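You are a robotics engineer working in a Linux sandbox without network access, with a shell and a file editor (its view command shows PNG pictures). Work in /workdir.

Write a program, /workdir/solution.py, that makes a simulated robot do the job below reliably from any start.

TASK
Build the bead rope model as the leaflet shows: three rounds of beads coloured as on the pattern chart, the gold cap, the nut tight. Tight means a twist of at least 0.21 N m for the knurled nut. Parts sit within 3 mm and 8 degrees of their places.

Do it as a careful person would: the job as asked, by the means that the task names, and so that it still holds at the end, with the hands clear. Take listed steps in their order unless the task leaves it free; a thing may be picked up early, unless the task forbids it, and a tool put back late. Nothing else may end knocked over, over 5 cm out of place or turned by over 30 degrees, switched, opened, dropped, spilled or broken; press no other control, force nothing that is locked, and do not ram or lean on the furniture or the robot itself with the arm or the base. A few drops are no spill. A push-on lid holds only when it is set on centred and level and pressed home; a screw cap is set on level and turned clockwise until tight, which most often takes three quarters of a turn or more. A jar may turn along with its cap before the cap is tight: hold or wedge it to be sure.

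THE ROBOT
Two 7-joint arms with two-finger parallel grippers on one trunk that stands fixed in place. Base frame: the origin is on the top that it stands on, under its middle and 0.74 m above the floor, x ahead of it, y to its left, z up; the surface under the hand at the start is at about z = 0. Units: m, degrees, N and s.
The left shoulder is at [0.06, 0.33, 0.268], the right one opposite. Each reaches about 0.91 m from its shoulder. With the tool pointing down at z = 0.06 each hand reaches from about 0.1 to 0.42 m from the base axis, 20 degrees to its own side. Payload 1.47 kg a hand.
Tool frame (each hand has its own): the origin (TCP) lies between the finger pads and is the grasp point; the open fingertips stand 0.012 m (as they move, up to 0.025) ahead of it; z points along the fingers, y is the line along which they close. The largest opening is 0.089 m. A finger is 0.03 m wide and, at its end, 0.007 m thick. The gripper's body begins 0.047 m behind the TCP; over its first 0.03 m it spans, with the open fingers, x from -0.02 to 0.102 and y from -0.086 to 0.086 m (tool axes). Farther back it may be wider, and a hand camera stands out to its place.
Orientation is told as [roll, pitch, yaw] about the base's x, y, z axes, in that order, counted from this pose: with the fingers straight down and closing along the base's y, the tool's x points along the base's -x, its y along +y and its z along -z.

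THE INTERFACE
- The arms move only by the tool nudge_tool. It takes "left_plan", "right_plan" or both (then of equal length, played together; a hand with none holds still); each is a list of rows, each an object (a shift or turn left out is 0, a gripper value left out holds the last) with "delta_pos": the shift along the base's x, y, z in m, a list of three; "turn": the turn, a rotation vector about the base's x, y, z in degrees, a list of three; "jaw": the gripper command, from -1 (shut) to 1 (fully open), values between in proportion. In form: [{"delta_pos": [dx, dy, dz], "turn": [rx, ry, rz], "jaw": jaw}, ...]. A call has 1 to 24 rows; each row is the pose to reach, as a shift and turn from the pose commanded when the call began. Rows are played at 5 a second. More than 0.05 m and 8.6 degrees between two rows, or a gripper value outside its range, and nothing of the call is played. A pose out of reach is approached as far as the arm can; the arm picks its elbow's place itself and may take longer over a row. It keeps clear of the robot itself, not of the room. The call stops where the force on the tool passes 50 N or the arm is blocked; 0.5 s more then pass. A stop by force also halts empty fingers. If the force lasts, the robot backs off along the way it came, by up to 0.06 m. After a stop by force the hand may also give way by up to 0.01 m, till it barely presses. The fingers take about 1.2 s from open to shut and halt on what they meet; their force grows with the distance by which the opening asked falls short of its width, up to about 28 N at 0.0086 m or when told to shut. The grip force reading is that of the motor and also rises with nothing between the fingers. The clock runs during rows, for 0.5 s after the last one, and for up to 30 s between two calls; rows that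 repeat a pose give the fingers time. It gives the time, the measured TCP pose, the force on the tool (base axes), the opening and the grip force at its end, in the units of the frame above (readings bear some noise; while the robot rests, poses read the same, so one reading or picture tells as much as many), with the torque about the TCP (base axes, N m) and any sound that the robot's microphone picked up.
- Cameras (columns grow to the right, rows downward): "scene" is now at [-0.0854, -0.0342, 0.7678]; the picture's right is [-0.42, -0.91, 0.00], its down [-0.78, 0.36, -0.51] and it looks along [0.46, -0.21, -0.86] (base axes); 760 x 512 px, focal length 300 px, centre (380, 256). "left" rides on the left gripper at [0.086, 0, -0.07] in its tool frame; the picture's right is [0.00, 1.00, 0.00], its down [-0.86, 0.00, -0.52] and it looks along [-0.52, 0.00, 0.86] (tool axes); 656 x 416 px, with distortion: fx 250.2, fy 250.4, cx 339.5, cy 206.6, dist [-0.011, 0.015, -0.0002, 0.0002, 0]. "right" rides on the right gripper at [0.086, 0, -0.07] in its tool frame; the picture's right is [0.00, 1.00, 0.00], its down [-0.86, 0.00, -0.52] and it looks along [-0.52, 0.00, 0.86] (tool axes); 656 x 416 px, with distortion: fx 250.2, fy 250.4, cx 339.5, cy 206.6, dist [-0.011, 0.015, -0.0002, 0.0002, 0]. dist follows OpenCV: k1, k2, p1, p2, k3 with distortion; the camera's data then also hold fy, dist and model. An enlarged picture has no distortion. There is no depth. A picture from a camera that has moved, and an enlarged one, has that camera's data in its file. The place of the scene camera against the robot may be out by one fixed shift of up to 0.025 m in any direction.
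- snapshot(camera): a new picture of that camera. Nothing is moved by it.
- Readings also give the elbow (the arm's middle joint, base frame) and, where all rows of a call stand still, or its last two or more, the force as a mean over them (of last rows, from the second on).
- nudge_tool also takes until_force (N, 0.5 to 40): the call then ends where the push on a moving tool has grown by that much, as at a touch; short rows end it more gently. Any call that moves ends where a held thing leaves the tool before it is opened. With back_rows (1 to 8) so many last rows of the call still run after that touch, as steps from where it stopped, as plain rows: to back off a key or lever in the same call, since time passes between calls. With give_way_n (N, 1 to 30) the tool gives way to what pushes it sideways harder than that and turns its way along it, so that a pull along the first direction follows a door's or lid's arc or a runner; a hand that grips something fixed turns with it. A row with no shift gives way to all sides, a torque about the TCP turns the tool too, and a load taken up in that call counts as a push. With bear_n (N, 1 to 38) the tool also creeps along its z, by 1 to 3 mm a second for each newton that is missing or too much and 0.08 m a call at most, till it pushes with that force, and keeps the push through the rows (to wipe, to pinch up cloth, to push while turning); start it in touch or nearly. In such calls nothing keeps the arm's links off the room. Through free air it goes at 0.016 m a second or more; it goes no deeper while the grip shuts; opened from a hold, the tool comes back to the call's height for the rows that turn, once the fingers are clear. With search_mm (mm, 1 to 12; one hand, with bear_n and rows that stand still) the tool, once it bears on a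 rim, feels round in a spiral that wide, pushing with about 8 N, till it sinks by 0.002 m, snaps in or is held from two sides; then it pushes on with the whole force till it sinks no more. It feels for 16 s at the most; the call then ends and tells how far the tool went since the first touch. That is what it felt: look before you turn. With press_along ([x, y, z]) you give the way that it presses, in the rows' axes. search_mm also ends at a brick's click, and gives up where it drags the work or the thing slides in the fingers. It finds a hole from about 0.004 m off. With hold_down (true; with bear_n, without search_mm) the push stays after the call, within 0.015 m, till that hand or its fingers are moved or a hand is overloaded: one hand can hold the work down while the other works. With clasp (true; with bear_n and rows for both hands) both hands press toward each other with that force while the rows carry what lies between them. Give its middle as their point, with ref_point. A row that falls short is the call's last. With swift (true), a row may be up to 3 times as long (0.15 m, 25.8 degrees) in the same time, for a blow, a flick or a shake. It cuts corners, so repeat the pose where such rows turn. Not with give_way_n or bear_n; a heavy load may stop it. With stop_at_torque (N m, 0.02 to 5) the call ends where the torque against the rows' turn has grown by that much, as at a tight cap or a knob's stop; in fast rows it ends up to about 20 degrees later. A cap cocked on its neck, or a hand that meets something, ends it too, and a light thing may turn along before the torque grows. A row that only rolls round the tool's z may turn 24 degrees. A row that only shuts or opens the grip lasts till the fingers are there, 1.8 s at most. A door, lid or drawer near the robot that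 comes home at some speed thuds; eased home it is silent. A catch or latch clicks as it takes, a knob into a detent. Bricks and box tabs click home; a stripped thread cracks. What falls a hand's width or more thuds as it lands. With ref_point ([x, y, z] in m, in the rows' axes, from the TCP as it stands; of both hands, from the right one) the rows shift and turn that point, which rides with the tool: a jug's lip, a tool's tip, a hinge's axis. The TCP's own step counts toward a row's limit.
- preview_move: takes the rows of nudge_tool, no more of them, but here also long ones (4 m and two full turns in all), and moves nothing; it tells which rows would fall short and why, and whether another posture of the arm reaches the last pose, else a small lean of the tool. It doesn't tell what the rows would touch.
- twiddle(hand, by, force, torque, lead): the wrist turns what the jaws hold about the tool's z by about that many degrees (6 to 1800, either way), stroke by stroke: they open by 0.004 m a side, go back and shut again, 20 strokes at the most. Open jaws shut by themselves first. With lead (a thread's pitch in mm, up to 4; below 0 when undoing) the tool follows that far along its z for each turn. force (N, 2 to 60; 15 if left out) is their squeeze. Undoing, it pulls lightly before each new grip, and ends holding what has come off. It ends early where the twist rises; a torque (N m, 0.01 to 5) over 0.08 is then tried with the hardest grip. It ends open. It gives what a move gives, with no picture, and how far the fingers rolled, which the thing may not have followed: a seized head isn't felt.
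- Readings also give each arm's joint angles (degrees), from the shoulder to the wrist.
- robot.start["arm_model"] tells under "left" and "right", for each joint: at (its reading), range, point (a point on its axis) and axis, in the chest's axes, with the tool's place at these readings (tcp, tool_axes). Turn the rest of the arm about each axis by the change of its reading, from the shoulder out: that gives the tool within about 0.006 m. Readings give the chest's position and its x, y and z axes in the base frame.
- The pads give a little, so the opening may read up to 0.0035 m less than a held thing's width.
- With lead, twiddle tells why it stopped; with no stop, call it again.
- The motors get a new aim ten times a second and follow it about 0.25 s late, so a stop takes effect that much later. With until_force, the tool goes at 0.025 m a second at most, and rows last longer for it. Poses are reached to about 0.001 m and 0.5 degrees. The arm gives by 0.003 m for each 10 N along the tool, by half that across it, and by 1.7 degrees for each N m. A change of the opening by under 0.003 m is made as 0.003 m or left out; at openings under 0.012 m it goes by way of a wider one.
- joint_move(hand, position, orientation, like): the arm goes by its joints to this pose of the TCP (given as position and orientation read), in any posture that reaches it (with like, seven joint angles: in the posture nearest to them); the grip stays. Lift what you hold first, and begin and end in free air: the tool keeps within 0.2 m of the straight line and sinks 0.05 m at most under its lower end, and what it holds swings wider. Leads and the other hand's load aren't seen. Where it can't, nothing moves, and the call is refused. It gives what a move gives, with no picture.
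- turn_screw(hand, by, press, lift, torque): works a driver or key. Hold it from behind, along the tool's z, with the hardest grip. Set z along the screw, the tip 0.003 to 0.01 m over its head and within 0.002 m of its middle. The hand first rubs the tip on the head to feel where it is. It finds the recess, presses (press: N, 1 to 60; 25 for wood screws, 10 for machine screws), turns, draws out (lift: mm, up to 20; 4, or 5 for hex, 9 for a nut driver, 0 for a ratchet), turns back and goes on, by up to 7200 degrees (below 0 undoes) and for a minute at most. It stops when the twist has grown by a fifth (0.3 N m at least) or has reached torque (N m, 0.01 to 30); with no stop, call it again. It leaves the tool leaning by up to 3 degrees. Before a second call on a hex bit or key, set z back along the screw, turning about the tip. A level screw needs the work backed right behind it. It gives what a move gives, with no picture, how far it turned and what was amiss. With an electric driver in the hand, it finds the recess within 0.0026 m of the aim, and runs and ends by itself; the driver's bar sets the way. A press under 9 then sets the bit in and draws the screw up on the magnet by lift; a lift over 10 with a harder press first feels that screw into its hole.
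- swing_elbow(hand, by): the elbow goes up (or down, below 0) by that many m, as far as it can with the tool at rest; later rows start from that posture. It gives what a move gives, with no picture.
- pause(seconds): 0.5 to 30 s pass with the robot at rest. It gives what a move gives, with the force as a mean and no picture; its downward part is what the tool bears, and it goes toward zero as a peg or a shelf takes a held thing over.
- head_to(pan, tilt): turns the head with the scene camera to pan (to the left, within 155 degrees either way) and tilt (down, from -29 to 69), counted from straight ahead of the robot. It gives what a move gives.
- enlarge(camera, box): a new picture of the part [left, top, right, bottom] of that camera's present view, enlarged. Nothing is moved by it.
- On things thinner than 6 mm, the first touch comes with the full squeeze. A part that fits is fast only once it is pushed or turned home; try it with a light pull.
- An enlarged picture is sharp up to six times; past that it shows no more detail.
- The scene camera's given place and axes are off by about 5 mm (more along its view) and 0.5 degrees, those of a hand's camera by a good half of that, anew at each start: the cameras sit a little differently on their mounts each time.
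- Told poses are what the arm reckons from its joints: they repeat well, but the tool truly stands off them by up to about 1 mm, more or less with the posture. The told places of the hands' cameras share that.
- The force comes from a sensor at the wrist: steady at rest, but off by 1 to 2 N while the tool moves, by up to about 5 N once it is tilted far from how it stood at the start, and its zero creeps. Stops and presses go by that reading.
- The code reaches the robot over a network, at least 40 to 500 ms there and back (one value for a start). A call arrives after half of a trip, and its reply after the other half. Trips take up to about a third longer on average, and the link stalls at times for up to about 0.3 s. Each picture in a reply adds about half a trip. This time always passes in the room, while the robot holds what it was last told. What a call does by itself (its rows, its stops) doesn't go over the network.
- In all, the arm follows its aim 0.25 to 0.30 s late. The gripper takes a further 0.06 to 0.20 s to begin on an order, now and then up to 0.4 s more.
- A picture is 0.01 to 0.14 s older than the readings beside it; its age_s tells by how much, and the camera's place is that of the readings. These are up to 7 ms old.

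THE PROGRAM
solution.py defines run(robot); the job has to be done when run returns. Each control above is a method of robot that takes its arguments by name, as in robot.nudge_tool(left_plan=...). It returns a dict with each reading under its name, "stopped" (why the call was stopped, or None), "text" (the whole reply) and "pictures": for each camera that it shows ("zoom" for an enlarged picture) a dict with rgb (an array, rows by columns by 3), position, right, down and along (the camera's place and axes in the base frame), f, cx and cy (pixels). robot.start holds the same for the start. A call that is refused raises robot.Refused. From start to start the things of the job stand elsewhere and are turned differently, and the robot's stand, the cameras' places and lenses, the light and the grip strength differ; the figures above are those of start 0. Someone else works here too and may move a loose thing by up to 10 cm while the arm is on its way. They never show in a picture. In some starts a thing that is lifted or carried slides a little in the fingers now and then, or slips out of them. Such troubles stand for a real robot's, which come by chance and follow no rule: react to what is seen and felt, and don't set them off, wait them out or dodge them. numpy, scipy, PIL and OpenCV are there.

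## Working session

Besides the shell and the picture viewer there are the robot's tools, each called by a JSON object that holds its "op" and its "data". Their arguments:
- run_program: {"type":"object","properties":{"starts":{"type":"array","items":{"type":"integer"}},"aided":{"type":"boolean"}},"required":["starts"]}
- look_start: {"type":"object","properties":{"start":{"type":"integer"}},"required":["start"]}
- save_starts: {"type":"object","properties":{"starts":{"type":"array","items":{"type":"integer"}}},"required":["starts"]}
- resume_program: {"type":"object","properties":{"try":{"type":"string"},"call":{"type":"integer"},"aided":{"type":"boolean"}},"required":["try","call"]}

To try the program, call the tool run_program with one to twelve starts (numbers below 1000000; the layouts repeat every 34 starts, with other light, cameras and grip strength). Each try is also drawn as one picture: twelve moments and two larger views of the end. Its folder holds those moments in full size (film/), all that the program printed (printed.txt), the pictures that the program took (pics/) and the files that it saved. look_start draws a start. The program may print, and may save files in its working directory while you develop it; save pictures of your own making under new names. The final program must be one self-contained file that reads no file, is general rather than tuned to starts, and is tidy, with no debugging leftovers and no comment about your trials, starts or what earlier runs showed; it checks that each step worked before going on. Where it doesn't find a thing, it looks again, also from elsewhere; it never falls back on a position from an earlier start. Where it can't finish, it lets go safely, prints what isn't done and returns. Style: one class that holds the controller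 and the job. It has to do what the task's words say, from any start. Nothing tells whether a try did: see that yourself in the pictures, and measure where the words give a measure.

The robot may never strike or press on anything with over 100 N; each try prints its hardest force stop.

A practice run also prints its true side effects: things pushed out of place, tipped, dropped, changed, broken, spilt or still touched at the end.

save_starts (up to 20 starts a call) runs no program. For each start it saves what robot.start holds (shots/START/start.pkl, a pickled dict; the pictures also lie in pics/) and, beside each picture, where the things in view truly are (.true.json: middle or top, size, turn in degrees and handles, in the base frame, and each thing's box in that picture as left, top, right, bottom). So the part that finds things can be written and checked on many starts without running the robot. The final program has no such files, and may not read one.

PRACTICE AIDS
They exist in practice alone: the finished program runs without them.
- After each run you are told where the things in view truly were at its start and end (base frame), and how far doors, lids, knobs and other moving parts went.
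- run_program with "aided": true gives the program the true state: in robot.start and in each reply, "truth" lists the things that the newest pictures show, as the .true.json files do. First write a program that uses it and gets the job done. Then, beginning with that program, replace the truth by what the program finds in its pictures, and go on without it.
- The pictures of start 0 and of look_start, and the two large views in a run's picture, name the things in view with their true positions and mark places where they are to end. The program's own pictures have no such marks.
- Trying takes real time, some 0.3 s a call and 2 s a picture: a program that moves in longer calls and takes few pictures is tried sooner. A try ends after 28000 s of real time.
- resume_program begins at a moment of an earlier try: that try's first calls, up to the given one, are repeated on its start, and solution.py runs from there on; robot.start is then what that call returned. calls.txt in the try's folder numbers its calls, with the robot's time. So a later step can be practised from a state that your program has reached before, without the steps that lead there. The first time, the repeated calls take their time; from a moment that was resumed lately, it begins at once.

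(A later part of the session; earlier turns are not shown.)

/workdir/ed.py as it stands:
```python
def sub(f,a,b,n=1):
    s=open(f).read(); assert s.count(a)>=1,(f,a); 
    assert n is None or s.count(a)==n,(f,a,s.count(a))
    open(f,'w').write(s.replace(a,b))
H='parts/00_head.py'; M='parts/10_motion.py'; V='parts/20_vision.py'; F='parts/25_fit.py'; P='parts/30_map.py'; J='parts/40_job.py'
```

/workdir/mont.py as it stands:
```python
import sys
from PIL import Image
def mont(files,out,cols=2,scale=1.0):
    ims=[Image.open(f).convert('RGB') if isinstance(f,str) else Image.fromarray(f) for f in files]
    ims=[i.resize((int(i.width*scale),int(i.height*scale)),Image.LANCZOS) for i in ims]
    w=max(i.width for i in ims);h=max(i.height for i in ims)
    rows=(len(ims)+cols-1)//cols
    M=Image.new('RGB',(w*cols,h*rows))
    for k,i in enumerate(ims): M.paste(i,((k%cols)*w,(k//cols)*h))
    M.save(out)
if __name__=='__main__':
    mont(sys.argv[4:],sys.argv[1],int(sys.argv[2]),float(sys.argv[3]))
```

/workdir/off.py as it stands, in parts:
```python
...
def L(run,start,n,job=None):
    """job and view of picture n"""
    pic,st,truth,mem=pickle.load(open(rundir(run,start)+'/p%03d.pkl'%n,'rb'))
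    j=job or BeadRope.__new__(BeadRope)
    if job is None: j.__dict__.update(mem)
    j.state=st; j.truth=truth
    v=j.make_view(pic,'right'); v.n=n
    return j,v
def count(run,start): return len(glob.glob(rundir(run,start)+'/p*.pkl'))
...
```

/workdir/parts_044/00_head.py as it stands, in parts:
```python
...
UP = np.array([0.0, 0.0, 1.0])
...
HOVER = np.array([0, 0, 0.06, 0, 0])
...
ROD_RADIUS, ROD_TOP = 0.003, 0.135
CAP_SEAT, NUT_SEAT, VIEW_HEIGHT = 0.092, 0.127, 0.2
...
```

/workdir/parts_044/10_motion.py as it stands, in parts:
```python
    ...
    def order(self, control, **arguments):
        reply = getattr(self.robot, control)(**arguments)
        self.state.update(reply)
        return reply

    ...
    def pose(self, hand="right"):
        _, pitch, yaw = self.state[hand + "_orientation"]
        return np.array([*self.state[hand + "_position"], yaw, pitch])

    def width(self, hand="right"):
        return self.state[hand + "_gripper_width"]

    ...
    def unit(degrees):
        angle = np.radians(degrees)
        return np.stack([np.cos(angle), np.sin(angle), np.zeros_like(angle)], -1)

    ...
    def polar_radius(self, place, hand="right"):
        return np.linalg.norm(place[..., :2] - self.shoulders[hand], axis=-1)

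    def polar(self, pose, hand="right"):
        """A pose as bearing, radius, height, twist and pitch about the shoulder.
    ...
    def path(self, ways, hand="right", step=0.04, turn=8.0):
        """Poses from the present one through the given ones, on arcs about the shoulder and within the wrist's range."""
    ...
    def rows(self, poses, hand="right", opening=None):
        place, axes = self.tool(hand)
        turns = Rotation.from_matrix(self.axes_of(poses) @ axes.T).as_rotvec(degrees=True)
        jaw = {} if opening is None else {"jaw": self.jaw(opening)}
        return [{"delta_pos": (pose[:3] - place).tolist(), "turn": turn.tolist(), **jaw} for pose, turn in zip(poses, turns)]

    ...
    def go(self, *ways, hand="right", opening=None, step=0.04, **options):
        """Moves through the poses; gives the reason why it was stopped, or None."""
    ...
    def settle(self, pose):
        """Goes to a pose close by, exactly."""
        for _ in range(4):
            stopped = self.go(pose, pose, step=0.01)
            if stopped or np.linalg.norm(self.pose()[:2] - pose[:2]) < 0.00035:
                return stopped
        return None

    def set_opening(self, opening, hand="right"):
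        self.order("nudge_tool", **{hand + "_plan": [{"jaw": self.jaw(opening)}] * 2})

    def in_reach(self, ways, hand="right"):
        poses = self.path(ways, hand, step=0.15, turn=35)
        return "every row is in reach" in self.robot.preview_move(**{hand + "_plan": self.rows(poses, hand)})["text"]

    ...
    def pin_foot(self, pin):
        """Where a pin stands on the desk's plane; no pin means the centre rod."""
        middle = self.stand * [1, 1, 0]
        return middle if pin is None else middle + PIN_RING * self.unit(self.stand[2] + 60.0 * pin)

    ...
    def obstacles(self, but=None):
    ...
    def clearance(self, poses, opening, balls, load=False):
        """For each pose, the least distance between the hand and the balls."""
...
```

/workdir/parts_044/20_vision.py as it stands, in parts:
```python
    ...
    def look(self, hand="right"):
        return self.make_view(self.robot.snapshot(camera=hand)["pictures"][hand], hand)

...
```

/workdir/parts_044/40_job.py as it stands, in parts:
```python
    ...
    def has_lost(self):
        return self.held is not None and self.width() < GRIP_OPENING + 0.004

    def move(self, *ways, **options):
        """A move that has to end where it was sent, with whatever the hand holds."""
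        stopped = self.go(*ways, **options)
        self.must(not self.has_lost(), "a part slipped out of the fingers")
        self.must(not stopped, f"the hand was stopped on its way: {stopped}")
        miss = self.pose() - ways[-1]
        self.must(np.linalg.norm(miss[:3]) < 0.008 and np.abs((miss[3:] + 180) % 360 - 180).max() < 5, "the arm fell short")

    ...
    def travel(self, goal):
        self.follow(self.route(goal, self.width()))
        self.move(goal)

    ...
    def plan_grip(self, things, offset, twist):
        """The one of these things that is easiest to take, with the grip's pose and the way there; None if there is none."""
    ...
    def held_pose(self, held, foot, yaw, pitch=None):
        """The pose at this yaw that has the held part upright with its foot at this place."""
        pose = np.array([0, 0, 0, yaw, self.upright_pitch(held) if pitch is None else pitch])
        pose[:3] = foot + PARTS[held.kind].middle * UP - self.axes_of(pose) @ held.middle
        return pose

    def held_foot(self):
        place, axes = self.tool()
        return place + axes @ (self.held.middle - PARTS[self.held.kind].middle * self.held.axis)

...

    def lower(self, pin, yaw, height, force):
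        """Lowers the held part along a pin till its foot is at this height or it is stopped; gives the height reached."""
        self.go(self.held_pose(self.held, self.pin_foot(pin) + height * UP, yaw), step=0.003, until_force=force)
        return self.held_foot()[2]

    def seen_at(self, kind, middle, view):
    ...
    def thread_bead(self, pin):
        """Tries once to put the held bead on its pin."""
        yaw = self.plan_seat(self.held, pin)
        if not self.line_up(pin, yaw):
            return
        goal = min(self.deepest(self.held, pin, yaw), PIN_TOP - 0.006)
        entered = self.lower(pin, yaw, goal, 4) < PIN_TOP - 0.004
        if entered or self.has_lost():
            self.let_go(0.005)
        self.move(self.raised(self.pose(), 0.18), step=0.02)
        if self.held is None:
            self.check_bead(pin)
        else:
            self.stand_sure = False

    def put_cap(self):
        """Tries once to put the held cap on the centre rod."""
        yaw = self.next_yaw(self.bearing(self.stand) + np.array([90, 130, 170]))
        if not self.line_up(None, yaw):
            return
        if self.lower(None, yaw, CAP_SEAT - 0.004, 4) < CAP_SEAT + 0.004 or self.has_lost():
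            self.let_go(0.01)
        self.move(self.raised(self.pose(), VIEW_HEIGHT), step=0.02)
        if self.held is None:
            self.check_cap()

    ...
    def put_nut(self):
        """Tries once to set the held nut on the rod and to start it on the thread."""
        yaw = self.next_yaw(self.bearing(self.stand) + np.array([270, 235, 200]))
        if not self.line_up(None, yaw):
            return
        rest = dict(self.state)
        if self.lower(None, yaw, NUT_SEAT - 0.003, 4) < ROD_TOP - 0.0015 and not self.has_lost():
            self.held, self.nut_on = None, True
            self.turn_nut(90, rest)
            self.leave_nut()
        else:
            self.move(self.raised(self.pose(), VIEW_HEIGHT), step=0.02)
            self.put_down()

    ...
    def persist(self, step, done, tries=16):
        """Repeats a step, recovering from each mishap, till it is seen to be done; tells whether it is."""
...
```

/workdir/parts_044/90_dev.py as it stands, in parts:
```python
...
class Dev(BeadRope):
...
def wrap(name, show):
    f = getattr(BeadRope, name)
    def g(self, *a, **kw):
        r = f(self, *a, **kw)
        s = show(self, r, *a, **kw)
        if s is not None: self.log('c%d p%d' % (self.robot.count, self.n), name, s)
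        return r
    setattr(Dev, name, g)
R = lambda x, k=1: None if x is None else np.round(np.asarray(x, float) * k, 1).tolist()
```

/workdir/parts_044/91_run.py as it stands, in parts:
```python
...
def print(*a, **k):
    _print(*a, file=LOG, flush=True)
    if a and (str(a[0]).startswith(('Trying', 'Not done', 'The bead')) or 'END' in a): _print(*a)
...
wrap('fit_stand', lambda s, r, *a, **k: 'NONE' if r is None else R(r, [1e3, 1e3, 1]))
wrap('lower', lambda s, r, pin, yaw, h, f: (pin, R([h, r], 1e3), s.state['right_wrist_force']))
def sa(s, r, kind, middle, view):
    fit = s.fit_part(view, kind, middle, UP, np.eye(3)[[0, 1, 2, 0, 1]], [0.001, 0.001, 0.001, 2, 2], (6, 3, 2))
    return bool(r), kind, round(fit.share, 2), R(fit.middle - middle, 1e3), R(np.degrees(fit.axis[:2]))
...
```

```bash
cd /workdir && cat t54.py; cat runs/044_start20426/printed.txt; ls runs/044_start20426/pics | tail -5; ls runs/044_start20426/pics | wc -l; cat off.py; cat t52.py
```

```text
import json,glob,numpy as np,sys
d='runs/'+sys.argv[1]; lo=int(sys.argv[2]); hi=int(sys.argv[3])
out=[]
for f in sorted(glob.glob(d+'/pics/*.json'), key=lambda s:int(s.split('/')[-1].split('_')[0])):
    n=f.split('/')[-1]; k=int(n.split('_')[0])
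    if lo<=k<=hi:
        j=json.load(open(f)); p=j['position']
        if p[2]>0.4 and 'right' in n:
            if out and out[-1].endswith('~'): continue
            out.append('%d~'%k)
        else: out.append('%d%s(%d,%d,%d)'%(k,n.split('_')[1][0],*(np.array(p)*100)))
print(' '.join(out))
Trying again: a part slipped out of the fingers
Trying again: no nut part was found within reach
Trying again: no nut part was found within reach
Trying again: no nut part was found within reach
Trying again: no nut part was found within reach
Trying again: no nut part was found within reach
Not done: the nut on the rod, the nut tight
994_right.png
996_right.json
996_right.png
998_right.json
998_right.png
812
import numpy as np, cv2, time, json, pickle, glob, copy, sys
from mont import mont
exec(''.join(open(f).read() for f in sorted(glob.glob('/workdir/parts/[0-8]*.py'))))
np.set_printoptions(precision=4,suppress=True,linewidth=200)
def rundir(run,start): return '/workdir/runs/%03d_start%d'%(run,start)
def L(run,start,n,job=None):
    """job and view of picture n"""
    pic,st,truth,mem=pickle.load(open(rundir(run,start)+'/p%03d.pkl'%n,'rb'))
    j=job or BeadRope.__new__(BeadRope)
    if job is None: j.__dict__.update(mem)
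    j.state=st; j.truth=truth
    v=j.make_view(pic,'right'); v.n=n
    return j,v
def count(run,start): return len(glob.glob(rundir(run,start)+'/p*.pkl'))
def u8(v,g=1): return np.uint8(np.clip(np.maximum(v.rgb,0)**g*255,0,255))
def dots(im,P,c=(0,0,255),r=1):
    for p in np.reshape(P,(-1,2)):
        if abs(p).max()<3000: cv2.circle(im,(int(round(p[0])),int(round(p[1]))),r,c,-1)
    return im
def label(im,t):
    cv2.putText(im,str(t),(4,18),0,0.6,(0,0,0),3); cv2.putText(im,str(t),(4,18),0,0.6,(255,255,255),1); return im
R=lambda x,k=1: None if x is None else np.round(np.asarray(x,float)*k,1).tolist()
# offline: map of the grips (with a route) for an upright bead in and round the gap between the boards
from off import *
import multiprocessing as mp
j,v=L(40,66,140); j.things=[]; j.grip_marks=[]; j.held=None
mid=(j.board_corners('chart')[2]+j.board_corners('leaflet')[0]); 
c=j.boards['chart']*[1,1,0]; e=j.unit(j.boards['chart'][2]); n=j.unit(j.boards['chart'][2]+90)
pts=[c+e*u+n*w for u in np.arange(-0.22,-0.07,0.015) for w in np.arange(-0.04,0.13,0.015)]
def real(p):
    out=[]
    for name,pose in j.boards.items():
        d=p-pose*[1,1,0]; u=abs(d@j.unit(pose[2]))-BOARDS[name][0]/2; w=d@j.unit(pose[2]+90)
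        out.append(np.hypot(max(u,0),max(-w,0)))
    return min(out)
pts=[p for p in pts if real(p)>0.016]
def f(p):
    t=SimpleNamespace(kind='pink',place=p+0.012*UP,axis=UP); j.things=[t]; t0=time.time()
    r=j.plan_grip([t],0.005,180)
    return None if r is None else (r[1][4],j.clearance([r[1]],0.044,j.obstacles(but=t))[0]), time.time()-t0
with mp.Pool(2) as P: res=P.map(f,pts)
S=3400; im=np.full((1000,1000,3),255,np.uint8)
px=lambda p:(int(((p-c)@e+0.29)*S),int((0.19-(p-c)@n)*S))
for b in j.obstacles():
    if b[2]<0.02: cv2.circle(im,px(b[:3]*[1,1,0]),max(1,int(b[3]*S)),(180,180,180),1)
for p,(r,dt) in zip(pts,res):
    cv2.circle(im,px(p),8,(0,0,255) if r is None else (0,160,0) if r[1]>0.003 else (0,160,240),-1)
    if r: cv2.putText(im,'%d/%d'%(r[0],r[1]*1e3),(px(p)[0]-20,px(p)[1]+22),0,0.4,(0,0,0),1)
cv2.circle(im,px(np.array([0.689,-0.199,0])),12,(255,0,0),2)
print(len(pts),'free',sum(r is not None for r,_ in res),'slowest',max(dt for _,dt in res))
cv2.imwrite(sys.argv[1],im[150:880,100:850])
```

View /workdir/runs/044_start20426/film.png

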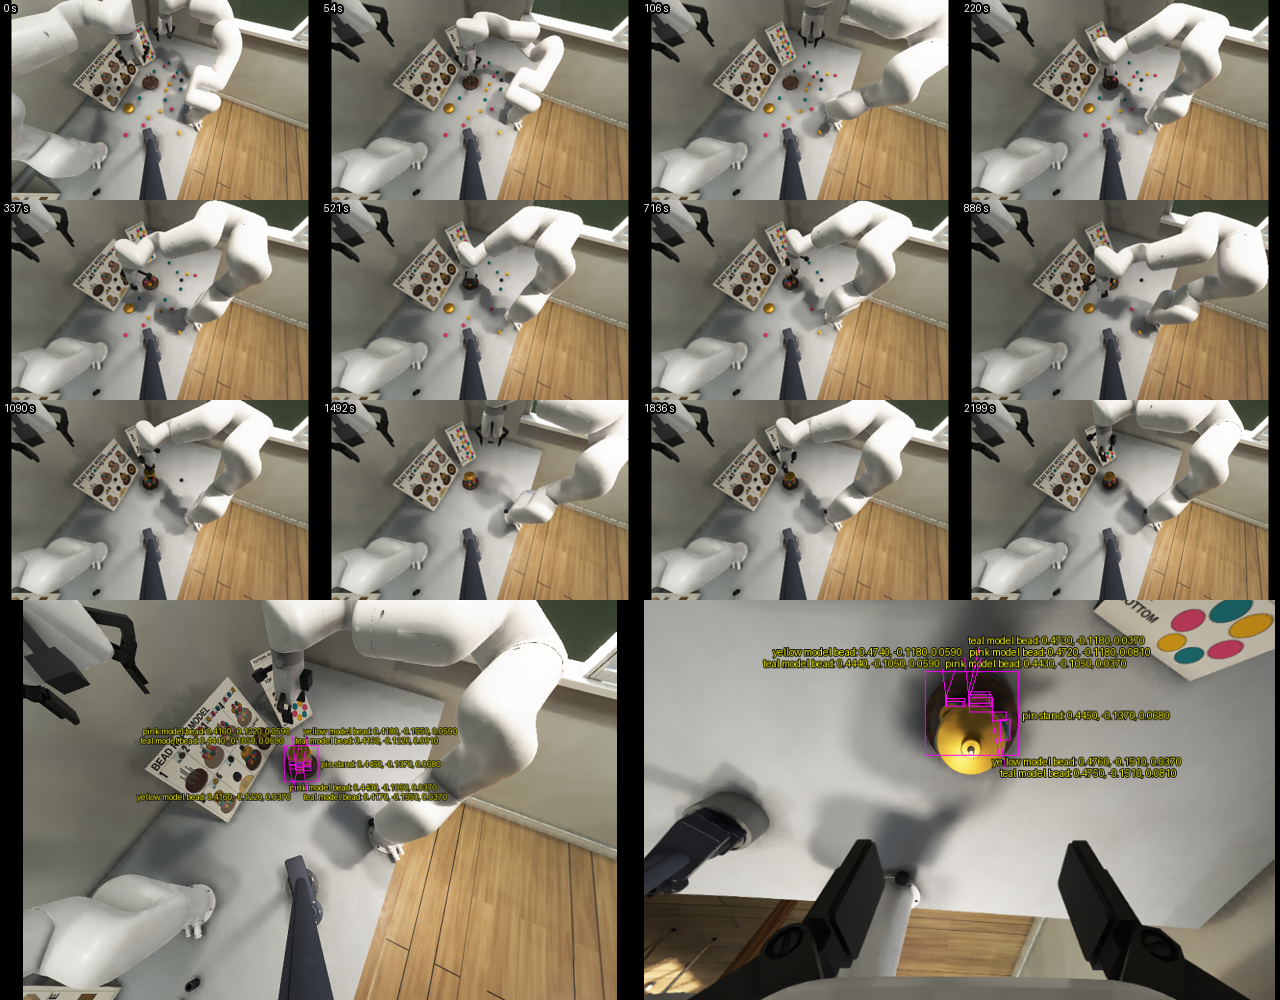

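```bash
cd /workdir && wc -l runs/044_start20426/calls.txt; awk '$2>1085 && $2<1175' runs/044_start20426/calls.txt | tr '\n' ';'; echo; cat > t55.py <<'EOF'
from off import *
n=count(45,20426)
j,v=L(45,20426,n); j.things=[]; j.grip_marks=[]; j.held=None; j.nut_on=False
print(j.shoulders, j.stand, j.pose())
for r in (0.075,0.08,0.085,0.09,0.1,0.11,0.12):
  row=[]
  for b in (-40,0,40,80):
    for ax in (UP, j.unit(b+90), j.unit(b)):
        p=np.append(j.shoulders['right'],0)+r*j.unit(b)
        t=SimpleNamespace(kind='nut',place=p+0.012*UP,axis=ax); j.things=[t]; j.grip_marks=[]
        res=j.plan_grip([t],0,180)
        row.append(None if res is None else (int(j.polar(res[1])[3]),int(res[1][4]),int(1e3*j.clearance([res[1]],0.046,j.obstacles(but=t))[0])))
  print(r,row)
EOF
python3 t55.py
```

```text
1490 runs/044_start20426/calls.txt
715 1085.1 s nudge_tool;716 1086.4 s nudge_tool;717 1087.9 s pause;718 1088.2 s enlarge;719 1089.7 s nudge_tool;720 1091.0 s nudge_tool;721 1092.2 s nudge_tool;722 1093.5 s nudge_tool;723 1098.2 s nudge_tool;724 1099.8 s nudge_tool;725 1101.3 s nudge_tool;726 1102.7 s pause;727 1103.0 s enlarge;728 1104.8 s nudge_tool;729 1107.2 s nudge_tool;730 1108.8 s joint_move;731 1110.2 s joint_move;732 1110.5 s snapshot;733 1111.1 s preview_move;734 1112.6 s nudge_tool;735 1112.9 s snapshot;736 1114.4 s pause;737 1114.8 s enlarge;738 1116.6 s nudge_tool;739 1119.1 s nudge_tool;740 1121.0 s nudge_tool;741 1122.5 s nudge_tool;742 1123.9 s nudge_tool;743 1126.6 s nudge_tool;744 1128.5 s nudge_tool;745 1129.5 s nudge_tool;746 1129.9 s snapshot;747 1131.2 s nudge_tool;748 1134.2 s nudge_tool;749 1135.3 s nudge_tool;750 1136.9 s nudge_tool;751 1137.3 s snapshot;752 1139.9 s nudge_tool;753 1140.3 s snapshot;754 1143.0 s nudge_tool;755 1143.4 s snapshot;756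 1146.1 s nudge_tool;757 1146.5 s snapshot;758 1149.2 s nudge_tool;759 1149.5 s snapshot;760 1152.2 s nudge_tool;761 1152.6 s snapshot;762 1154.0 s nudge_tool;763 1155.4 s joint_move;764 1156.9 s joint_move;765 1159.4 s nudge_tool;766 1161.2 s nudge_tool;767 1162.3 s nudge_tool;768 1162.6 s snapshot;769 1165.3 s nudge_tool;770 1165.7 s snapshot;771 1168.3 s nudge_tool;772 1168.7 s snapshot;773 1171.3 s nudge_tool;774 1171.7 s snapshot;775 1174.3 s nudge_tool;776 1174.7 s snapshot;
{'left': array([0.06, 0.33]), 'right': array([ 0.06, -0.33])} [  0.4454  -0.1363 -87.1988] [   0.4439   -0.1376    0.2003 -123.3      -0.1   ]
0.075 [None, None, None, None, None, None, None, None, None, None, None, None]
0.08 [None, None, None, None, None, None, None, None, None, None, None, None]
0.085 [(180, -35, 3), (180, -35, 3), (180, -35, 3), (180, -35, 3), (180, -35, 3), (180, -35, 3), (179, -35, 3), (179, -35, 3), (179, -35, 3), (180, -35, 3), (180, -35, 3), (180, -35, 3)]
0.09 [(180, -30, 11), (180, -30, 11), (180, -30, 11), (180, -30, 11), (180, -30, 11), (180, -30, 11), (180, -30, 11), (180, -30, 11), (180, -30, 11), (180, -30, 11), (180, -30, 11), (180, -30, 11)]
0.1 [(180, -30, 21), (180, -30, 21), (180, -30, 21), (180, -30, 21), (180, -30, 21), (180, -30, 21), (180, -30, 21), (180, -30, 21), (180, -30, 21), (180, -30, 21), (180, -30, 21), (180, -30, 21)]
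0.11 [(180, -30, 25), (180, -30, 25), (180, -30, 25), (180, -30, 25), (180, -30, 25), (180, -30, 25), (180, -30, 25), (180, -30, 25), (180, -30, 25), (180, -30, 25), (180, -30, 25), (180, -30, 25)]
0.12 [(180, -30, 25), (180, -30, 25), (180, -30, 25), (180, -30, 25), (180, -30, 25), (180, -30, 25), (180, -30, 25), (180, -30, 25), (180, -30, 25), (180, -30, 25), (180, -30, 25), (180, -30, 25)]
```

```bash
cd /workdir && grep -n "'cap'\|'nut'" runs/045_start20426/log.txt | head -5 | cut -c1-200; cat > x2.py <<'EOF'
def trial(s):
    s.things = []; s.held = None; s.nut_on = s.snug = False; s.capped = True; s.torques = []
    s.set_opening(0.046)
    sh = np.append(s.shoulders['right'], 0)
    b = 20
    for r, z, pitch in ((0.25, 0.19, -20), (0.18, 0.15, -30), (0.14, 0.11, -35)):
        pose = np.array([*(sh + r * s.unit(b))[:2], z, b + 180, pitch])
        print('Trying', s.in_reach([pose]))
        if r == 0.25: s.travel(pose)
        else: s.move(pose)
        v = s.look()
        print('Trying', [(t['name'], t['centre'], t['tilt'], R(s.polar_radius(np.array(t['centre'])), 1e3)) for t in s.truth if 'bead' not in t['name']])
    for r in (0.12, 0.11, 0.1, 0.09, 0.08):
        for pitch in (-30, -35, -45):
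            pose = np.array([*(sh + r * s.unit(b))[:2], 0.025, b + 180, pitch])
            poses = s.path([pose + HOVER, pose], step=0.15, turn=35)
            print('Trying', r, pitch, s.robot.preview_move(right_plan=s.rows(poses))['text'][:200].replace('\n', ' / '))
EOF

```

```text
236:1076.1 c718 p141 plan_grip ('cap', [285.3, 85.3], [170.0, 0.0], [0.19, 0.19], 0.0)
246:1124.9 c749 p147 seen_at (True, 'cap', 0.86, [0.4, 0.4, -0.1], [-0.1, 0.4])
248:1124.9 c749 p147 plan_grip ('nut', [388.9, -384.8], [180.0, 0.0], [0.2, 0.19], 0.0)
259:1171.8 c780 p153 seen_at (True, 'nut', 0.73, [0.2, 0.3, 0.2], [0.3, 0.3])
265:1264.4 c798 p155 seen_at (True, 'nut', 0.79, [-0.8, -1.1, -0.6], [-0.4, -0.1])
```

```bash
cd /workdir && python3 mkres.py 45 20426 147 x2.py
```

```text
(no output)
```

{"op": "resume_program", "data": {"try": "044_start20426", "call": 747, "aided": true}}

```text
start 20426: the program ran to its end; ended at 1150 s after 28 calls; force stops 0; side effects: none; picture: runs/048_start20426/film.png
truly, at the start (base frame, m): pin stand middle [0.445, -0.137, 0.068], turned 153.0 degrees; pink model bead middle [0.443, -0.343, 0.011], turned -123.0 degrees; yellow model bead middle [0.382, -0.279, 0.011], turned -44.0 degrees; teal model bead middle [0.602, -0.365, 0.011], turned 23.0 degrees; pink model bead middle [0.105, 0.143, 0.011], turned -24.0 degrees; yellow model bead middle [0.185, -0.127, 0.011], turned 119.0 degrees; teal model bead middle [0.554, -0.205, 0.011], turned -76.0 degrees; teal model bead middle [0.474, -0.39, 0.011], turned 112.0 degrees; pink model bead middle [0.579, -0.308, 0.011], turned -4.0 degrees; yellow model bead middle [0.168, -0.031, 0.011], turned -155.0 degrees; teal model bead middle [0.34, -0.014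, 0.011], turned -100.0 degrees; pink model bead middle [0.128, 0.016, 0.011], turned -177.0 degrees; yellow model bead middle [0.339, -0.232, 0.011], turned 5.0 degrees; yellow model bead middle [0.426, -0.462, 0.011], turned 147.0 degrees; teal model bead middle [0.307, -0.346, 0.011], turned -13.0 degrees; pink model bead middle [0.391, -0.521, 0.011], turned -108.0 degrees
truly, at the end (base frame, m): pin stand middle [0.445, -0.137, 0.068], turned 153.0 degrees; pink model bead middle [0.443, -0.105, 0.037], turned -100.0 degrees; yellow model bead middle [0.476, -0.151, 0.037], turned -16.0 degrees; teal model bead middle [0.475, -0.151, 0.081], turned 7.0 degrees; teal model bead middle [0.473, -0.118, 0.037], turned -36.0 degrees; teal model bead middle [0.416, -0.122, 0.081], turned 167.0 degrees; pink model bead middle [0.448, -0.17, 0.037], turned 31.0 degrees; yellow model bead middle [0.418, -0.155, 0.059], turned 157.0 degrees; teal model bead middle [0.417, -0.155, 0.037], turned -117.0 degrees; yellow model bead middle [0.416, -0.122, 0.037], turned 39.0 degrees; yellow model bead middle [0.447, -0.17, 0.081], turned -163.0 degrees; teal model bead middle [0.444, -0.105, 0.059], turned 19.0 degrees; pink model bead middle [0.416, -0.122, 0.059], turned -41.0 degrees; yellow model bead middle [0.443, -0.103, 0.081], turned 121.0 degrees; teal model bead middle [0.447, -0.17, 0.059], turned -26.0 degrees; pink model bead middle [0.418, -0.155, 0.081], turned 9.0 degrees
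Trying True
Trying [('pin stand', [0.445, -0.137, 0.068], 0, 430.7)]
Trying True
Trying [('pin stand', [0.445, -0.137, 0.068], 0, 430.7)]
Trying True
Trying [('pin stand', [0.445, -0.137, 0.068], 0, 430.7)]
Trying 0.12 -30 every row is in reach
Trying 0.12 -35 every row is in reach
Trying 0.12 -45 every row is in reach
Trying 0.11 -30 every row is in reach
Trying 0.11 -35 every row is in reach
Trying 0.11 -45 every row is in reach
Trying 0.1 -30 right hand would fall short: row 1, 2 (row 1: the arm would meet the robot's body; short by 0.006 m and 1.0 degrees; another posture of the arm reaches the last pose)
Trying 0.1 -35 right hand would fall short: row 1, 2 (row 1: the arm would meet the robot's body; short by 0.007 m and 0.0 degrees; another posture of the arm reaches the last pose)
Trying 0.1 -45 right hand would fall short: row 1, 2 (row 1: the arm would meet the robot's body; short by 0.009 m and 2.0 degrees; another posture of the arm reaches the last pose)
Trying 0.09 -30 right hand would fall short: row 1, 2 (row 1: the arm would meet the robot's body; short by 0.017 m and 2.0 degrees; no clear posture reaches the last pose from here)
Trying 0.09 -35 right hand would fall short: row 1, 2 (row 1: the arm would meet the robot's body; short by 0.019 m and 0.0 degrees; no clear posture reaches the last pose from here)
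Trying 0.09 -45 right hand would fall short: row 1, 2 (row 1: the arm would meet the robot's body; short by 0.02 m and 4.0 degrees; no clear posture reaches the last pose from here)
Trying 0.08 -30 right hand would fall short: row 1, 2 (row 1: the arm would meet the robot's body; short by 0.028 m and 2.0 degrees; no clear posture reaches the last pose from here)
Trying 0.08 -35 right hand would fall short: row 1, 2 (row 1: the arm would meet the robot's body; short by 0.028 m and 0.0 degrees; no clear posture reaches the last pose from here)
Trying 0.08 -45 right hand would fall short: row 1, 2 (row 1: the arm would meet the robot's body; short by 0.03 m and 5.0 degrees; no clear posture reaches the last pose from here)
```

```bash
cd /workdir && cat > e37.py <<'EOF'
from ed import *
sub(J,'''    def lower(self, pin, yaw, height, force):
        """Lowers the held part along a pin till its foot is at this height or it is stopped; gives the height reached."""
        self.go(self.held_pose(self.held, self.pin_foot(pin) + height * UP, yaw), step=0.003, until_force=force)
        return self.held_foot()[2]
''','''    def lower(self, pin, yaw, height):
        """Lowers the held part along a pin till its foot is at this height or it is stopped; gives the height reached."""
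        self.go(self.held_pose(self.held, self.pin_foot(pin) + height * UP, yaw), step=0.003, until_force=4)
        return self.held_foot()[2]

    def lower_on_rod(self, yaw, seat, limit):
        """Lowers the held part toward its seat, feeling for the hole if it is stopped over the limit; tells if it got under."""
        if self.lower(None, yaw, seat - 0.004) > limit and not self.has_lost():
            self.order("nudge_tool", right_plan=[{}] * 2, bear_n=6, search_mm=4)
        return self.held_foot()[2] < limit
''')
sub(J,"entered = self.lower(pin, yaw, goal, 4) <","entered = self.lower(pin, yaw, goal) <")
sub(J,"if self.lower(None, yaw, CAP_SEAT - 0.004, 4) < CAP_SEAT + 0.004 or self.has_lost():","if self.lower_on_rod(yaw, CAP_SEAT, CAP_SEAT + 0.004) or self.has_lost():")
sub(J,"if self.lower(None, yaw, NUT_SEAT - 0.003, 4) < ROD_TOP - 0.0015 and not self.has_lost():","if self.lower_on_rod(yaw, NUT_SEAT, ROD_TOP - 0.0015) and not self.has_lost():")
EOF
python3 e37.py && sed -i "s/lambda s, r, pin, yaw, h, f:/lambda s, r, pin, yaw, h:/" parts/91_run.py parts/9[3-7]*.py && python3 - <<'EOF'
p='/workdir/parts/91_run.py'; s=open(p).read()
s=s.replace("def sa(s,", "wrap('lower_on_rod', lambda s, r, *a: (r, R(s.held_foot() - s.pin_foot(None), 1e3), s.state['right_wrist_force'], s.width()))\ndef sa(s,",1)
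open(p,'w').write(s)
EOF
sed -n 1,400p runs/045_start20428/log.txt | grep -n -B8 "lower (None, \[88" | cut -c1-170; awk '$2>1040 && $2<1066' runs/045_start20428/calls.txt | tr '\n' ';'
cat > x1.py <<'EOF'
def trial(s):
    off = np.array([OX, OY, 0]) * 0.001
    pf = s.pin_foot
    lor = s.lower_on_rod
    def shifted(*a):
        s.stand = s.stand + off
        s.settle(s.pose() + np.append(off, [0, 0]))
        t = s.state['time_s']
        r = lor(*a)
        s.stand = s.stand - off
        print('Trying', s.held.kind, r, round(s.state['time_s'] - t, 1), R(s.held_foot() - s.pin_foot(None), 1e3), s.state['right_wrist_force'], s.state['stopped'])
        return r
    s.lower_on_rod = shifted
    if not s.capped:
        s.persist(partial(s.add, "cap", None, s.put_cap, s.check_cap), lambda: s.capped, tries=4)
    s.persist(s.fasten_nut, lambda: s.nut_on, tries=4)
    print('Trying', s.capped, s.nut_on, s.stand)
EOF
```

```text
227-1019.3 c704 p135 plan_grip ('cap', [262.4, -23.5], [170.0, 0.0], [0.19, 0.19], 0.0)
228-1030.4 c712 p138 fit_resting (0.85, [-4.1, -4.5], [-0.0, -0.0, 1.0])
229-1037.7 c716 p138 take (0.022, [-0.5, -0.0, 18.6])
230-1045.2 c721 p139 fit_held [0.85, [-0.9, 0.1, 18.0], [-0.7, 0.5]]
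231-1045.2 c721 p139 fit_stand [404.0, -147.5, -45.1]
232-1054.8 c729 p140 fit_held [0.79, [-1.0, 0.1, 18.1], [-0.7, 0.4]]
233-1054.8 c729 p140 fit_stand [404.2, -147.2, -45.2]
234-1063.7 REPLY nudge_tool stopped in row 18 (right hand): the force on the tool changed by as much as was asked; the None | right_position: [0.4046, -0.1484, 0.1395] / 
235:1063.7 c733 p140 lower (None, [88.0, 92.5], [-0.1, -0.1, 0.9])
718 1042.8 s nudge_tool;719 1043.8 s nudge_tool;720 1045.2 s pause;721 1045.5 s enlarge;722 1046.8 s nudge_tool;723 1048.4 s nudge_tool;724 1049.7 s nudge_tool;725 1051.0 s nudge_tool;726 1052.2 s nudge_tool;727 1053.5 s nudge_tool;728 1054.8 s pause;729 1055.1 s enlarge;730 1056.6 s nudge_tool;731 1057.9 s nudge_tool;732 1059.1 s nudge_tool;733 1063.7 s nudge_tool;734 1065.3 s nudge_tool;
```

```bash
cd /workdir && sed 's/OX, OY/0, 1.5/' x1.py > x3.py && python3 mkres.py 45 20428 139 x3.py
```

```text
(no output)
```

{"op": "resume_program", "data": {"try": "045_start20428", "call": 721, "aided": true}}

```text
start 20428: the program crashed; ended at 1052 s after 6 calls; force stops 0; side effects: rm cap is still touched; picture: runs/049_start20428/film.png
truly, at the start (base frame, m): pin stand middle [0.403, -0.148, 0.068], turned -45.0 degrees; pink model bead middle [0.295, -0.109, 0.011], turned 52.0 degrees; yellow model bead middle [0.491, -0.273, 0.011], turned -75.0 degrees; teal model bead middle [0.529, -0.374, 0.011], turned 110.0 degrees; pink model bead middle [0.159, -0.207, 0.011], turned 52.0 degrees; yellow model bead middle [0.324, -0.236, 0.011], turned -98.0 degrees; teal model bead middle [0.544, -0.185, 0.011], turned -86.0 degrees; teal model bead middle [0.39, -0.538, 0.011], turned -114.0 degrees; pink model bead middle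 [0.333, -0.338, 0.011], turned -168.0 degrees; yellow model bead middle [0.377, 0.003, 0.011], turned 175.0 degrees; teal model bead middle [0.057, -0.052, 0.011], turned -25.0 degrees; pink model bead middle [0.197, 0.159, 0.011], turned -36.0 degrees; yellow model bead middle [0.591, -0.257, 0.011], turned -35.0 degrees; yellow model bead middle [0.538, -0.49, 0.011], turned -165.0 degrees; teal model bead middle [0.295, 0.098, 0.011], turned 45.0 degrees; pink model bead middle [0.448, -0.436, 0.011], turned 83.0 degrees
truly, at the end (base frame, m): pin stand middle [0.403, -0.148, 0.068], turned -45.0 degrees; pink model bead middle [0.38, -0.125, 0.037], turned 70.0 degrees; yellow model bead middle [0.436, -0.14, 0.037], turned -54.0 degrees; teal model bead middle [0.395, -0.18, 0.037], turned 154.0 degrees; pink model bead middle [0.395, -0.181, 0.081], turned 29.0 degrees; yellow model bead middle [0.371, -0.157, 0.037], turned -86.0 degrees; teal model bead middle [0.412, -0.117, 0.037], turned -67.0 degrees; teal model bead middle [0.371, -0.157, 0.081], turned -56.0 degrees; pink model bead middle [0.426, -0.171, 0.037], turned -109.0 degrees; yellow model bead middle [0.411, -0.118, 0.059], turned 159.0 degrees; teal model bead middle [0.434, -0.14, 0.081], turned 41.0 degrees; pink model bead middle [0.434, -0.14, 0.059], turned -64.0 degrees; yellow model bead middle [0.394, -0.18, 0.059], turned 7.0 degrees; yellow model bead middle [0.427, -0.172, 0.081], turned -70.0 degrees; teal model bead middle [0.426, -0.171, 0.059], turned 23.0 degrees; pink model bead middle [0.371, -0.157, 0.059], turned 127.0 degrees
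Traceback (most recent call last):
  File "solution.py", line 1379, in line_up
    view = self.look_closely(np.vstack([self.stand_points(), self.held_points(self.tool(), 0.008)]))
  File "solution.py", line 428, in look_closely
    return self.make_view(self.robot.enlarge(camera="right", box=box)["pictures"]["zoom"])
           ~~~~~~~~~~~~~~^^^^^^^^^^^^^^^^^^^^^^^^^^^^^^^^^^^^^^^^^^^^^^^^^^^^^^^^^^^^^^^^^
  File "solution.py", line 1665, in make_view
    pickle.dump((picture, st, self.truth, self.memory()), open('p%03d.pkl' % self.n, 'wb'))
    ~~~~~~~~~~~^^^^^^^^^^^^^^^^^^^^^^^^^^^^^^^^^^^^^^^^^^^^^^^^^^^^^^^^^^^^^^^^^^^^^^^^^^^^
AttributeError: Can't get local object 'trial.<locals>.shifted'
Traceback (most recent call last):
  File "solution.py", line 1734, in run
    pickle.dump(s.memory(), open('end.mem', 'wb')); s.log('END calls', spy.count, s.filled)
    ~~~~~~~~~~~^^^^^^^^^^^^^^^^^^^^^^^^^^^^^^^^^^^
AttributeError: Can't get local object 'trial.<locals>.shifted'
```

```bash
cd /workdir && cat > x1.py <<'EOF'
def trial(s):
    off = np.array([OX, OY, 0]) * 0.001
    lor = Dev.lower_on_rod
    def shifted(s, *a):
        s.stand = s.stand + off
        s.settle(s.pose() + np.append(off, [0, 0]))
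        t = s.state['time_s']
        r = lor(s, *a)
        s.stand = s.stand - off
        print('Trying', s.held.kind, r, round(s.state['time_s'] - t, 1), R(s.held_foot() - s.pin_foot(None), 1e3), s.state['right_wrist_force'], s.state['stopped'])
        return r
    Dev.lower_on_rod = shifted
    if not s.capped:
        s.persist(partial(s.add, "cap", None, s.put_cap, s.check_cap), lambda: s.capped, tries=4)
    s.persist(s.fasten_nut, lambda: s.nut_on, tries=4)
    print('Trying', s.capped, s.nut_on, s.stand)
EOF
sed 's/OX, OY/0, 1.5/' x1.py > x3.py && python3 mkres.py 45 20428 139 x3.py
```

```text
(no output)
```

{"op": "resume_program", "data": {"try": "045_start20428", "call": 721, "aided": true}}

```text
start 20428: the program ran to its end; ended at 1137 s after 59 calls; force stops 0; side effects: none; picture: runs/050_start20428/film.png
truly, at the start (base frame, m): pin stand middle [0.403, -0.148, 0.068], turned -45.0 degrees; pink model bead middle [0.295, -0.109, 0.011], turned 52.0 degrees; yellow model bead middle [0.491, -0.273, 0.011], turned -75.0 degrees; teal model bead middle [0.529, -0.374, 0.011], turned 110.0 degrees; pink model bead middle [0.159, -0.207, 0.011], turned 52.0 degrees; yellow model bead middle [0.324, -0.236, 0.011], turned -98.0 degrees; teal model bead middle [0.544, -0.185, 0.011], turned -86.0 degrees; teal model bead middle [0.39, -0.538, 0.011], turned -114.0 degrees; pink model bead middle [0.333, -0.338, 0.011], turned -168.0 degrees; yellow model bead middle [0.377, 0.003, 0.011], turned 175.0 degrees; teal model bead middle [0.057, -0.052, 0.011], turned -25.0 degrees; pink model bead middle [0.197, 0.159, 0.011], turned -36.0 degrees; yellow model bead middle [0.591, -0.257, 0.011], turned -35.0 degrees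; yellow model bead middle [0.538, -0.49, 0.011], turned -165.0 degrees; teal model bead middle [0.295, 0.098, 0.011], turned 45.0 degrees; pink model bead middle [0.448, -0.436, 0.011], turned 83.0 degrees
truly, at the end (base frame, m): pin stand middle [0.403, -0.148, 0.068], turned -45.0 degrees; pink model bead middle [0.38, -0.125, 0.037], turned 70.0 degrees; yellow model bead middle [0.436, -0.14, 0.037], turned -54.0 degrees; teal model bead middle [0.395, -0.18, 0.037], turned 154.0 degrees; pink model bead middle [0.394, -0.18, 0.081], turned 29.0 degrees; yellow model bead middle [0.371, -0.156, 0.037], turned -86.0 degrees; teal model bead middle [0.411, -0.116, 0.037], turned -66.0 degrees; teal model bead middle [0.371, -0.157, 0.081], turned -56.0 degrees; pink model bead middle [0.426, -0.171, 0.037], turned -109.0 degrees; yellow model bead middle [0.411, -0.116, 0.059], turned 159.0 degrees; teal model bead middle [0.434, -0.139, 0.081], turned 41.0 degrees; pink model bead middle [0.434, -0.139, 0.059], turned -64.0 degrees; yellow model bead middle [0.394, -0.18, 0.059], turned 8.0 degrees; yellow model bead middle [0.427, -0.171, 0.081], turned -71.0 degrees; teal model bead middle [0.426, -0.171, 0.059], turned 23.0 degrees; pink model bead middle [0.371, -0.156, 0.059], turned 127.0 degrees
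Trying cap True 7.2 [-0.9, 0.3, 92.4] [-0.1, -0.1, 1.4] stopped in row 2 (right hand): it sank and bears again, or is held from two sides; the commanded pose is now the measured one
Trying nut True 9.4 [0.1, -2.3, 131.6] [0.1, 0.5, 1.1] stopped in row 2 (right hand): it sank and bears again, or is held from two sides; the commanded pose is now the measured one
Trying True True [  0.4041  -0.147  -45.0578]
```

```bash
cd /workdir && sed 's/OX, OY/-3, -2.5/' x1.py > x3.py && python3 mkres.py 45 20428 139 x3.py
```

```text
(no output)
```

{"op": "resume_program", "data": {"try": "045_start20428", "call": 721, "aided": true}}

```text
start 20428: the program ran to its end; ended at 1155 s after 60 calls; force stops 0; side effects: none; picture: runs/051_start20428/film.png
truly, at the start (base frame, m): pin stand middle [0.403, -0.148, 0.068], turned -45.0 degrees; pink model bead middle [0.295, -0.109, 0.011], turned 52.0 degrees; yellow model bead middle [0.491, -0.273, 0.011], turned -75.0 degrees; teal model bead middle [0.529, -0.374, 0.011], turned 110.0 degrees; pink model bead middle [0.159, -0.207, 0.011], turned 52.0 degrees; yellow model bead middle [0.324, -0.236, 0.011], turned -98.0 degrees; teal model bead middle [0.544, -0.185, 0.011], turned -86.0 degrees; teal model bead middle [0.39, -0.538, 0.011], turned -114.0 degrees; pink model bead middle [0.333, -0.338, 0.011], turned -168.0 degrees; yellow model bead middle [0.377, 0.003, 0.011], turned 175.0 degrees; teal model bead middle [0.057, -0.052, 0.011], turned -25.0 degrees; pink model bead middle [0.197, 0.159, 0.011], turned -36.0 degrees; yellow model bead middle [0.591, -0.257, 0.011], turned -35.0 degrees; yellow model bead middle [0.538, -0.49, 0.011], turned -165.0 degrees; teal model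 bead middle [0.295, 0.098, 0.011], turned 45.0 degrees; pink model bead middle [0.448, -0.436, 0.011], turned 83.0 degrees
truly, at the end (base frame, m): pin stand middle [0.403, -0.148, 0.068], turned -45.0 degrees; pink model bead middle [0.38, -0.125, 0.037], turned 70.0 degrees; yellow model bead middle [0.435, -0.14, 0.037], turned -53.0 degrees; teal model bead middle [0.395, -0.18, 0.037], turned 155.0 degrees; pink model bead middle [0.395, -0.181, 0.081], turned 29.0 degrees; yellow model bead middle [0.371, -0.157, 0.037], turned -86.0 degrees; teal model bead middle [0.411, -0.117, 0.037], turned -67.0 degrees; teal model bead middle [0.371, -0.157, 0.081], turned -56.0 degrees; pink model bead middle [0.426, -0.171, 0.037], turned -109.0 degrees; yellow model bead middle [0.411, -0.117, 0.059], turned 158.0 degrees; teal model bead middle [0.434, -0.14, 0.081], turned 42.0 degrees; pink model bead middle [0.434, -0.14, 0.059], turned -63.0 degrees; yellow model bead middle [0.394, -0.18, 0.059], turned 8.0 degrees; yellow model bead middle [0.427, -0.172, 0.081], turned -70.0 degrees; teal model bead middle [0.426, -0.171, 0.059], turned 23.0 degrees; pink model bead middle [0.371, -0.157, 0.059], turned 127.0 degrees
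Trying cap True 24.6 [-1.0, -1.4, 91.5] [0.0, 6.9, 3.1] None
Trying nut True 8.5 [0.4, -2.0, 131.5] [1.0, -0.6, 0.6] stopped in row 2 (right hand): it sank and bears again, or is held from two sides; the commanded pose is now the measured one
Trying True True [  0.4038  -0.1469 -45.0527]
```

```bash
cd /workdir && sed 's/OX, OY/3.5, 4/' x1.py > x3.py && python3 mkres.py 45 20428 139 x3.py
```

```text
(no output)
```

{"op": "resume_program", "data": {"try": "045_start20428", "call": 721, "aided": true}}

```text
start 20428: the program ran to its end; ended at 1234 s after 120 calls; force stops 0; side effects: none; picture: runs/052_start20428/film.png
truly, at the start (base frame, m): pin stand middle [0.403, -0.148, 0.068], turned -45.0 degrees; pink model bead middle [0.295, -0.109, 0.011], turned 52.0 degrees; yellow model bead middle [0.491, -0.273, 0.011], turned -75.0 degrees; teal model bead middle [0.529, -0.374, 0.011], turned 110.0 degrees; pink model bead middle [0.159, -0.207, 0.011], turned 52.0 degrees; yellow model bead middle [0.324, -0.236, 0.011], turned -98.0 degrees; teal model bead middle [0.544, -0.185, 0.011], turned -86.0 degrees; teal model bead middle [0.39, -0.538, 0.011], turned -114.0 degrees; pink model bead middle [0.333, -0.338, 0.011], turned -168.0 degrees; yellow model bead middle [0.377, 0.003, 0.011], turned 175.0 degrees; teal model bead middle [0.057, -0.052, 0.011], turned -25.0 degrees; pink model bead middle [0.197, 0.159, 0.011], turned -36.0 degrees; yellow model bead middle [0.591, -0.257, 0.011], turned -35.0 degrees; yellow model bead middle [0.538, -0.49, 0.011], turned -165.0 degrees; teal model bead middle [0.295, 0.098, 0.011], turned 45.0 degrees; pink model bead middle [0.448, -0.436, 0.011], turned 83.0 degrees
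truly, at the end (base frame, m): pin stand middle [0.403, -0.148, 0.068], turned -45.0 degrees; pink model bead middle [0.38, -0.125, 0.037], turned 70.0 degrees; yellow model bead middle [0.436, -0.14, 0.037], turned -54.0 degrees; teal model bead middle [0.395, -0.18, 0.037], turned 154.0 degrees; pink model bead middle [0.395, -0.181, 0.081], turned 29.0 degrees; yellow model bead middle [0.371, -0.157, 0.037], turned -86.0 degrees; teal model bead middle [0.412, -0.117, 0.037], turned -67.0 degrees; teal model bead middle [0.371, -0.157, 0.081], turned -56.0 degrees; pink model bead middle [0.426, -0.171, 0.037], turned -109.0 degrees; yellow model bead middle [0.411, -0.118, 0.059], turned 158.0 degrees; teal model bead middle [0.435, -0.139, 0.081], turned 41.0 degrees; pink model bead middle [0.435, -0.139, 0.059], turned -64.0 degrees; yellow model bead middle [0.394, -0.18, 0.059], turned 7.0 degrees; yellow model bead middle [0.427, -0.172, 0.081], turned -70.0 degrees; teal model bead middle [0.426, -0.171, 0.059], turned 23.0 degrees; pink model bead middle [0.371, -0.157, 0.059], turned 127.0 degrees
Trying cap True 9.5 [0.1, 0.2, 92.4] [0.0, -0.1, 0.8] stopped in row 2 (right hand): it sank and bears again, or is held from two sides; the commanded pose is now the measured one
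Trying nut True 16.6 [8.1, 10.6, 131.9] [0.5, 0.2, 1.2] stopped in row 2 (right hand): it sank and bears again, or is held from two sides; the commanded pose is now the measured one
Trying True False [  0.4044  -0.1473 -45.1281]
```

```bash
cd /workdir && cat > e38.py <<'EOF'
from ed import *
sub(J,'''        """Lowers the held part toward its seat, feeling for the hole if it is stopped over the limit; tells if it got under."""
        if self.lower(None, yaw, seat - 0.004) > limit and not self.has_lost():
            self.order("nudge_tool", right_plan=[{}] * 2, bear_n=6, search_mm=4)
        return self.held_foot()[2] < limit
''','''        """Lowers the held part toward its seat; tells whether it is on the rod with its foot under the limit.

        Where it is stopped higher up, the hand feels round for the part's hole.
        """
        if self.lower(None, yaw, seat - 0.004) > limit and not self.has_lost():
            self.order("nudge_tool", right_plan=[{}] * 2, bear_n=6, search_mm=3)
        foot = self.held_foot()
        return foot[2] < limit and np.linalg.norm(foot[:2] - self.stand[:2]) < 2 * ROD_RADIUS
''')
EOF
python3 e38.py; sed 's/OX, OY/3.5, 4/' x1.py | sed 's/        return r$/        off[:] = off * (0.3 if s.held.kind == "nut" else 1); return r/' > x3.py && python3 mkres.py 45 20428 139 x3.py; grep -n "off\[" x3.py
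```

```text
11:        off[:] = off * (0.3 if s.held.kind == "nut" else 1); return r
```

{"op": "resume_program", "data": {"try": "045_start20428", "call": 721, "aided": true}}

```text
start 20428: the program ran to its end; ended at 1226 s after 111 calls; force stops 0; side effects: none; picture: runs/053_start20428/film.png
truly, at the start (base frame, m): pin stand middle [0.403, -0.148, 0.068], turned -45.0 degrees; pink model bead middle [0.295, -0.109, 0.011], turned 52.0 degrees; yellow model bead middle [0.491, -0.273, 0.011], turned -75.0 degrees; teal model bead middle [0.529, -0.374, 0.011], turned 110.0 degrees; pink model bead middle [0.159, -0.207, 0.011], turned 52.0 degrees; yellow model bead middle [0.324, -0.236, 0.011], turned -98.0 degrees; teal model bead middle [0.544, -0.185, 0.011], turned -86.0 degrees; teal model bead middle [0.39, -0.538, 0.011], turned -114.0 degrees; pink model bead middle [0.333, -0.338, 0.011], turned -168.0 degrees; yellow model bead middle [0.377, 0.003, 0.011], turned 175.0 degrees; teal model bead middle [0.057, -0.052, 0.011], turned -25.0 degrees; pink model bead middle [0.197, 0.159, 0.011], turned -36.0 degrees; yellow model bead middle [0.591, -0.257, 0.011], turned -35.0 degrees; yellow model bead middle [0.538, -0.49, 0.011], turned -165.0 degrees; teal model bead middle [0.295, 0.098, 0.011], turned 45.0 degrees; pink model bead middle [0.448, -0.436, 0.011], turned 83.0 degrees
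truly, at the end (base frame, m): pin stand middle [0.403, -0.148, 0.068], turned -45.0 degrees; pink model bead middle [0.381, -0.125, 0.037], turned 70.0 degrees; yellow model bead middle [0.436, -0.14, 0.037], turned -54.0 degrees; teal model bead middle [0.395, -0.18, 0.037], turned 154.0 degrees; pink model bead middle [0.395, -0.181, 0.081], turned 29.0 degrees; yellow model bead middle [0.372, -0.156, 0.037], turned -86.0 degrees; teal model bead middle [0.412, -0.117, 0.037], turned -66.0 degrees; teal model bead middle [0.371, -0.157, 0.081], turned -56.0 degrees; pink model bead middle [0.426, -0.171, 0.037], turned -109.0 degrees; yellow model bead middle [0.412, -0.117, 0.059], turned 159.0 degrees; teal model bead middle [0.435, -0.139, 0.081], turned 41.0 degrees; pink model bead middle [0.435, -0.139, 0.059], turned -64.0 degrees; yellow model bead middle [0.395, -0.18, 0.059], turned 7.0 degrees; yellow model bead middle [0.427, -0.172, 0.081], turned -70.0 degrees; teal model bead middle [0.426, -0.171, 0.059], turned 23.0 degrees; pink model bead middle [0.372, -0.156, 0.059], turned 127.0 degrees
Trying cap True 9.8 [-0.4, 0.1, 92.2] [-0.2, 0.2, 0.4] stopped in row 2 (right hand): it sank and bears again, or is held from two sides; the commanded pose is now the measured one
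Trying nut False 14.9 [6.7, 12.7, 130.5] [-1.4, 0.5, 3.2] stopped in row 2 (right hand): it sank and bears again, or is held from two sides; the commanded pose is now the measured one
Trying nut True 9.9 [0.3, -2.1, 131.7] [0.8, 0.2, 0.9] stopped in row 2 (right hand): it sank and bears again, or is held from two sides; the commanded pose is now the measured one
Trying True True [  0.4042  -0.1471 -45.0703]
```

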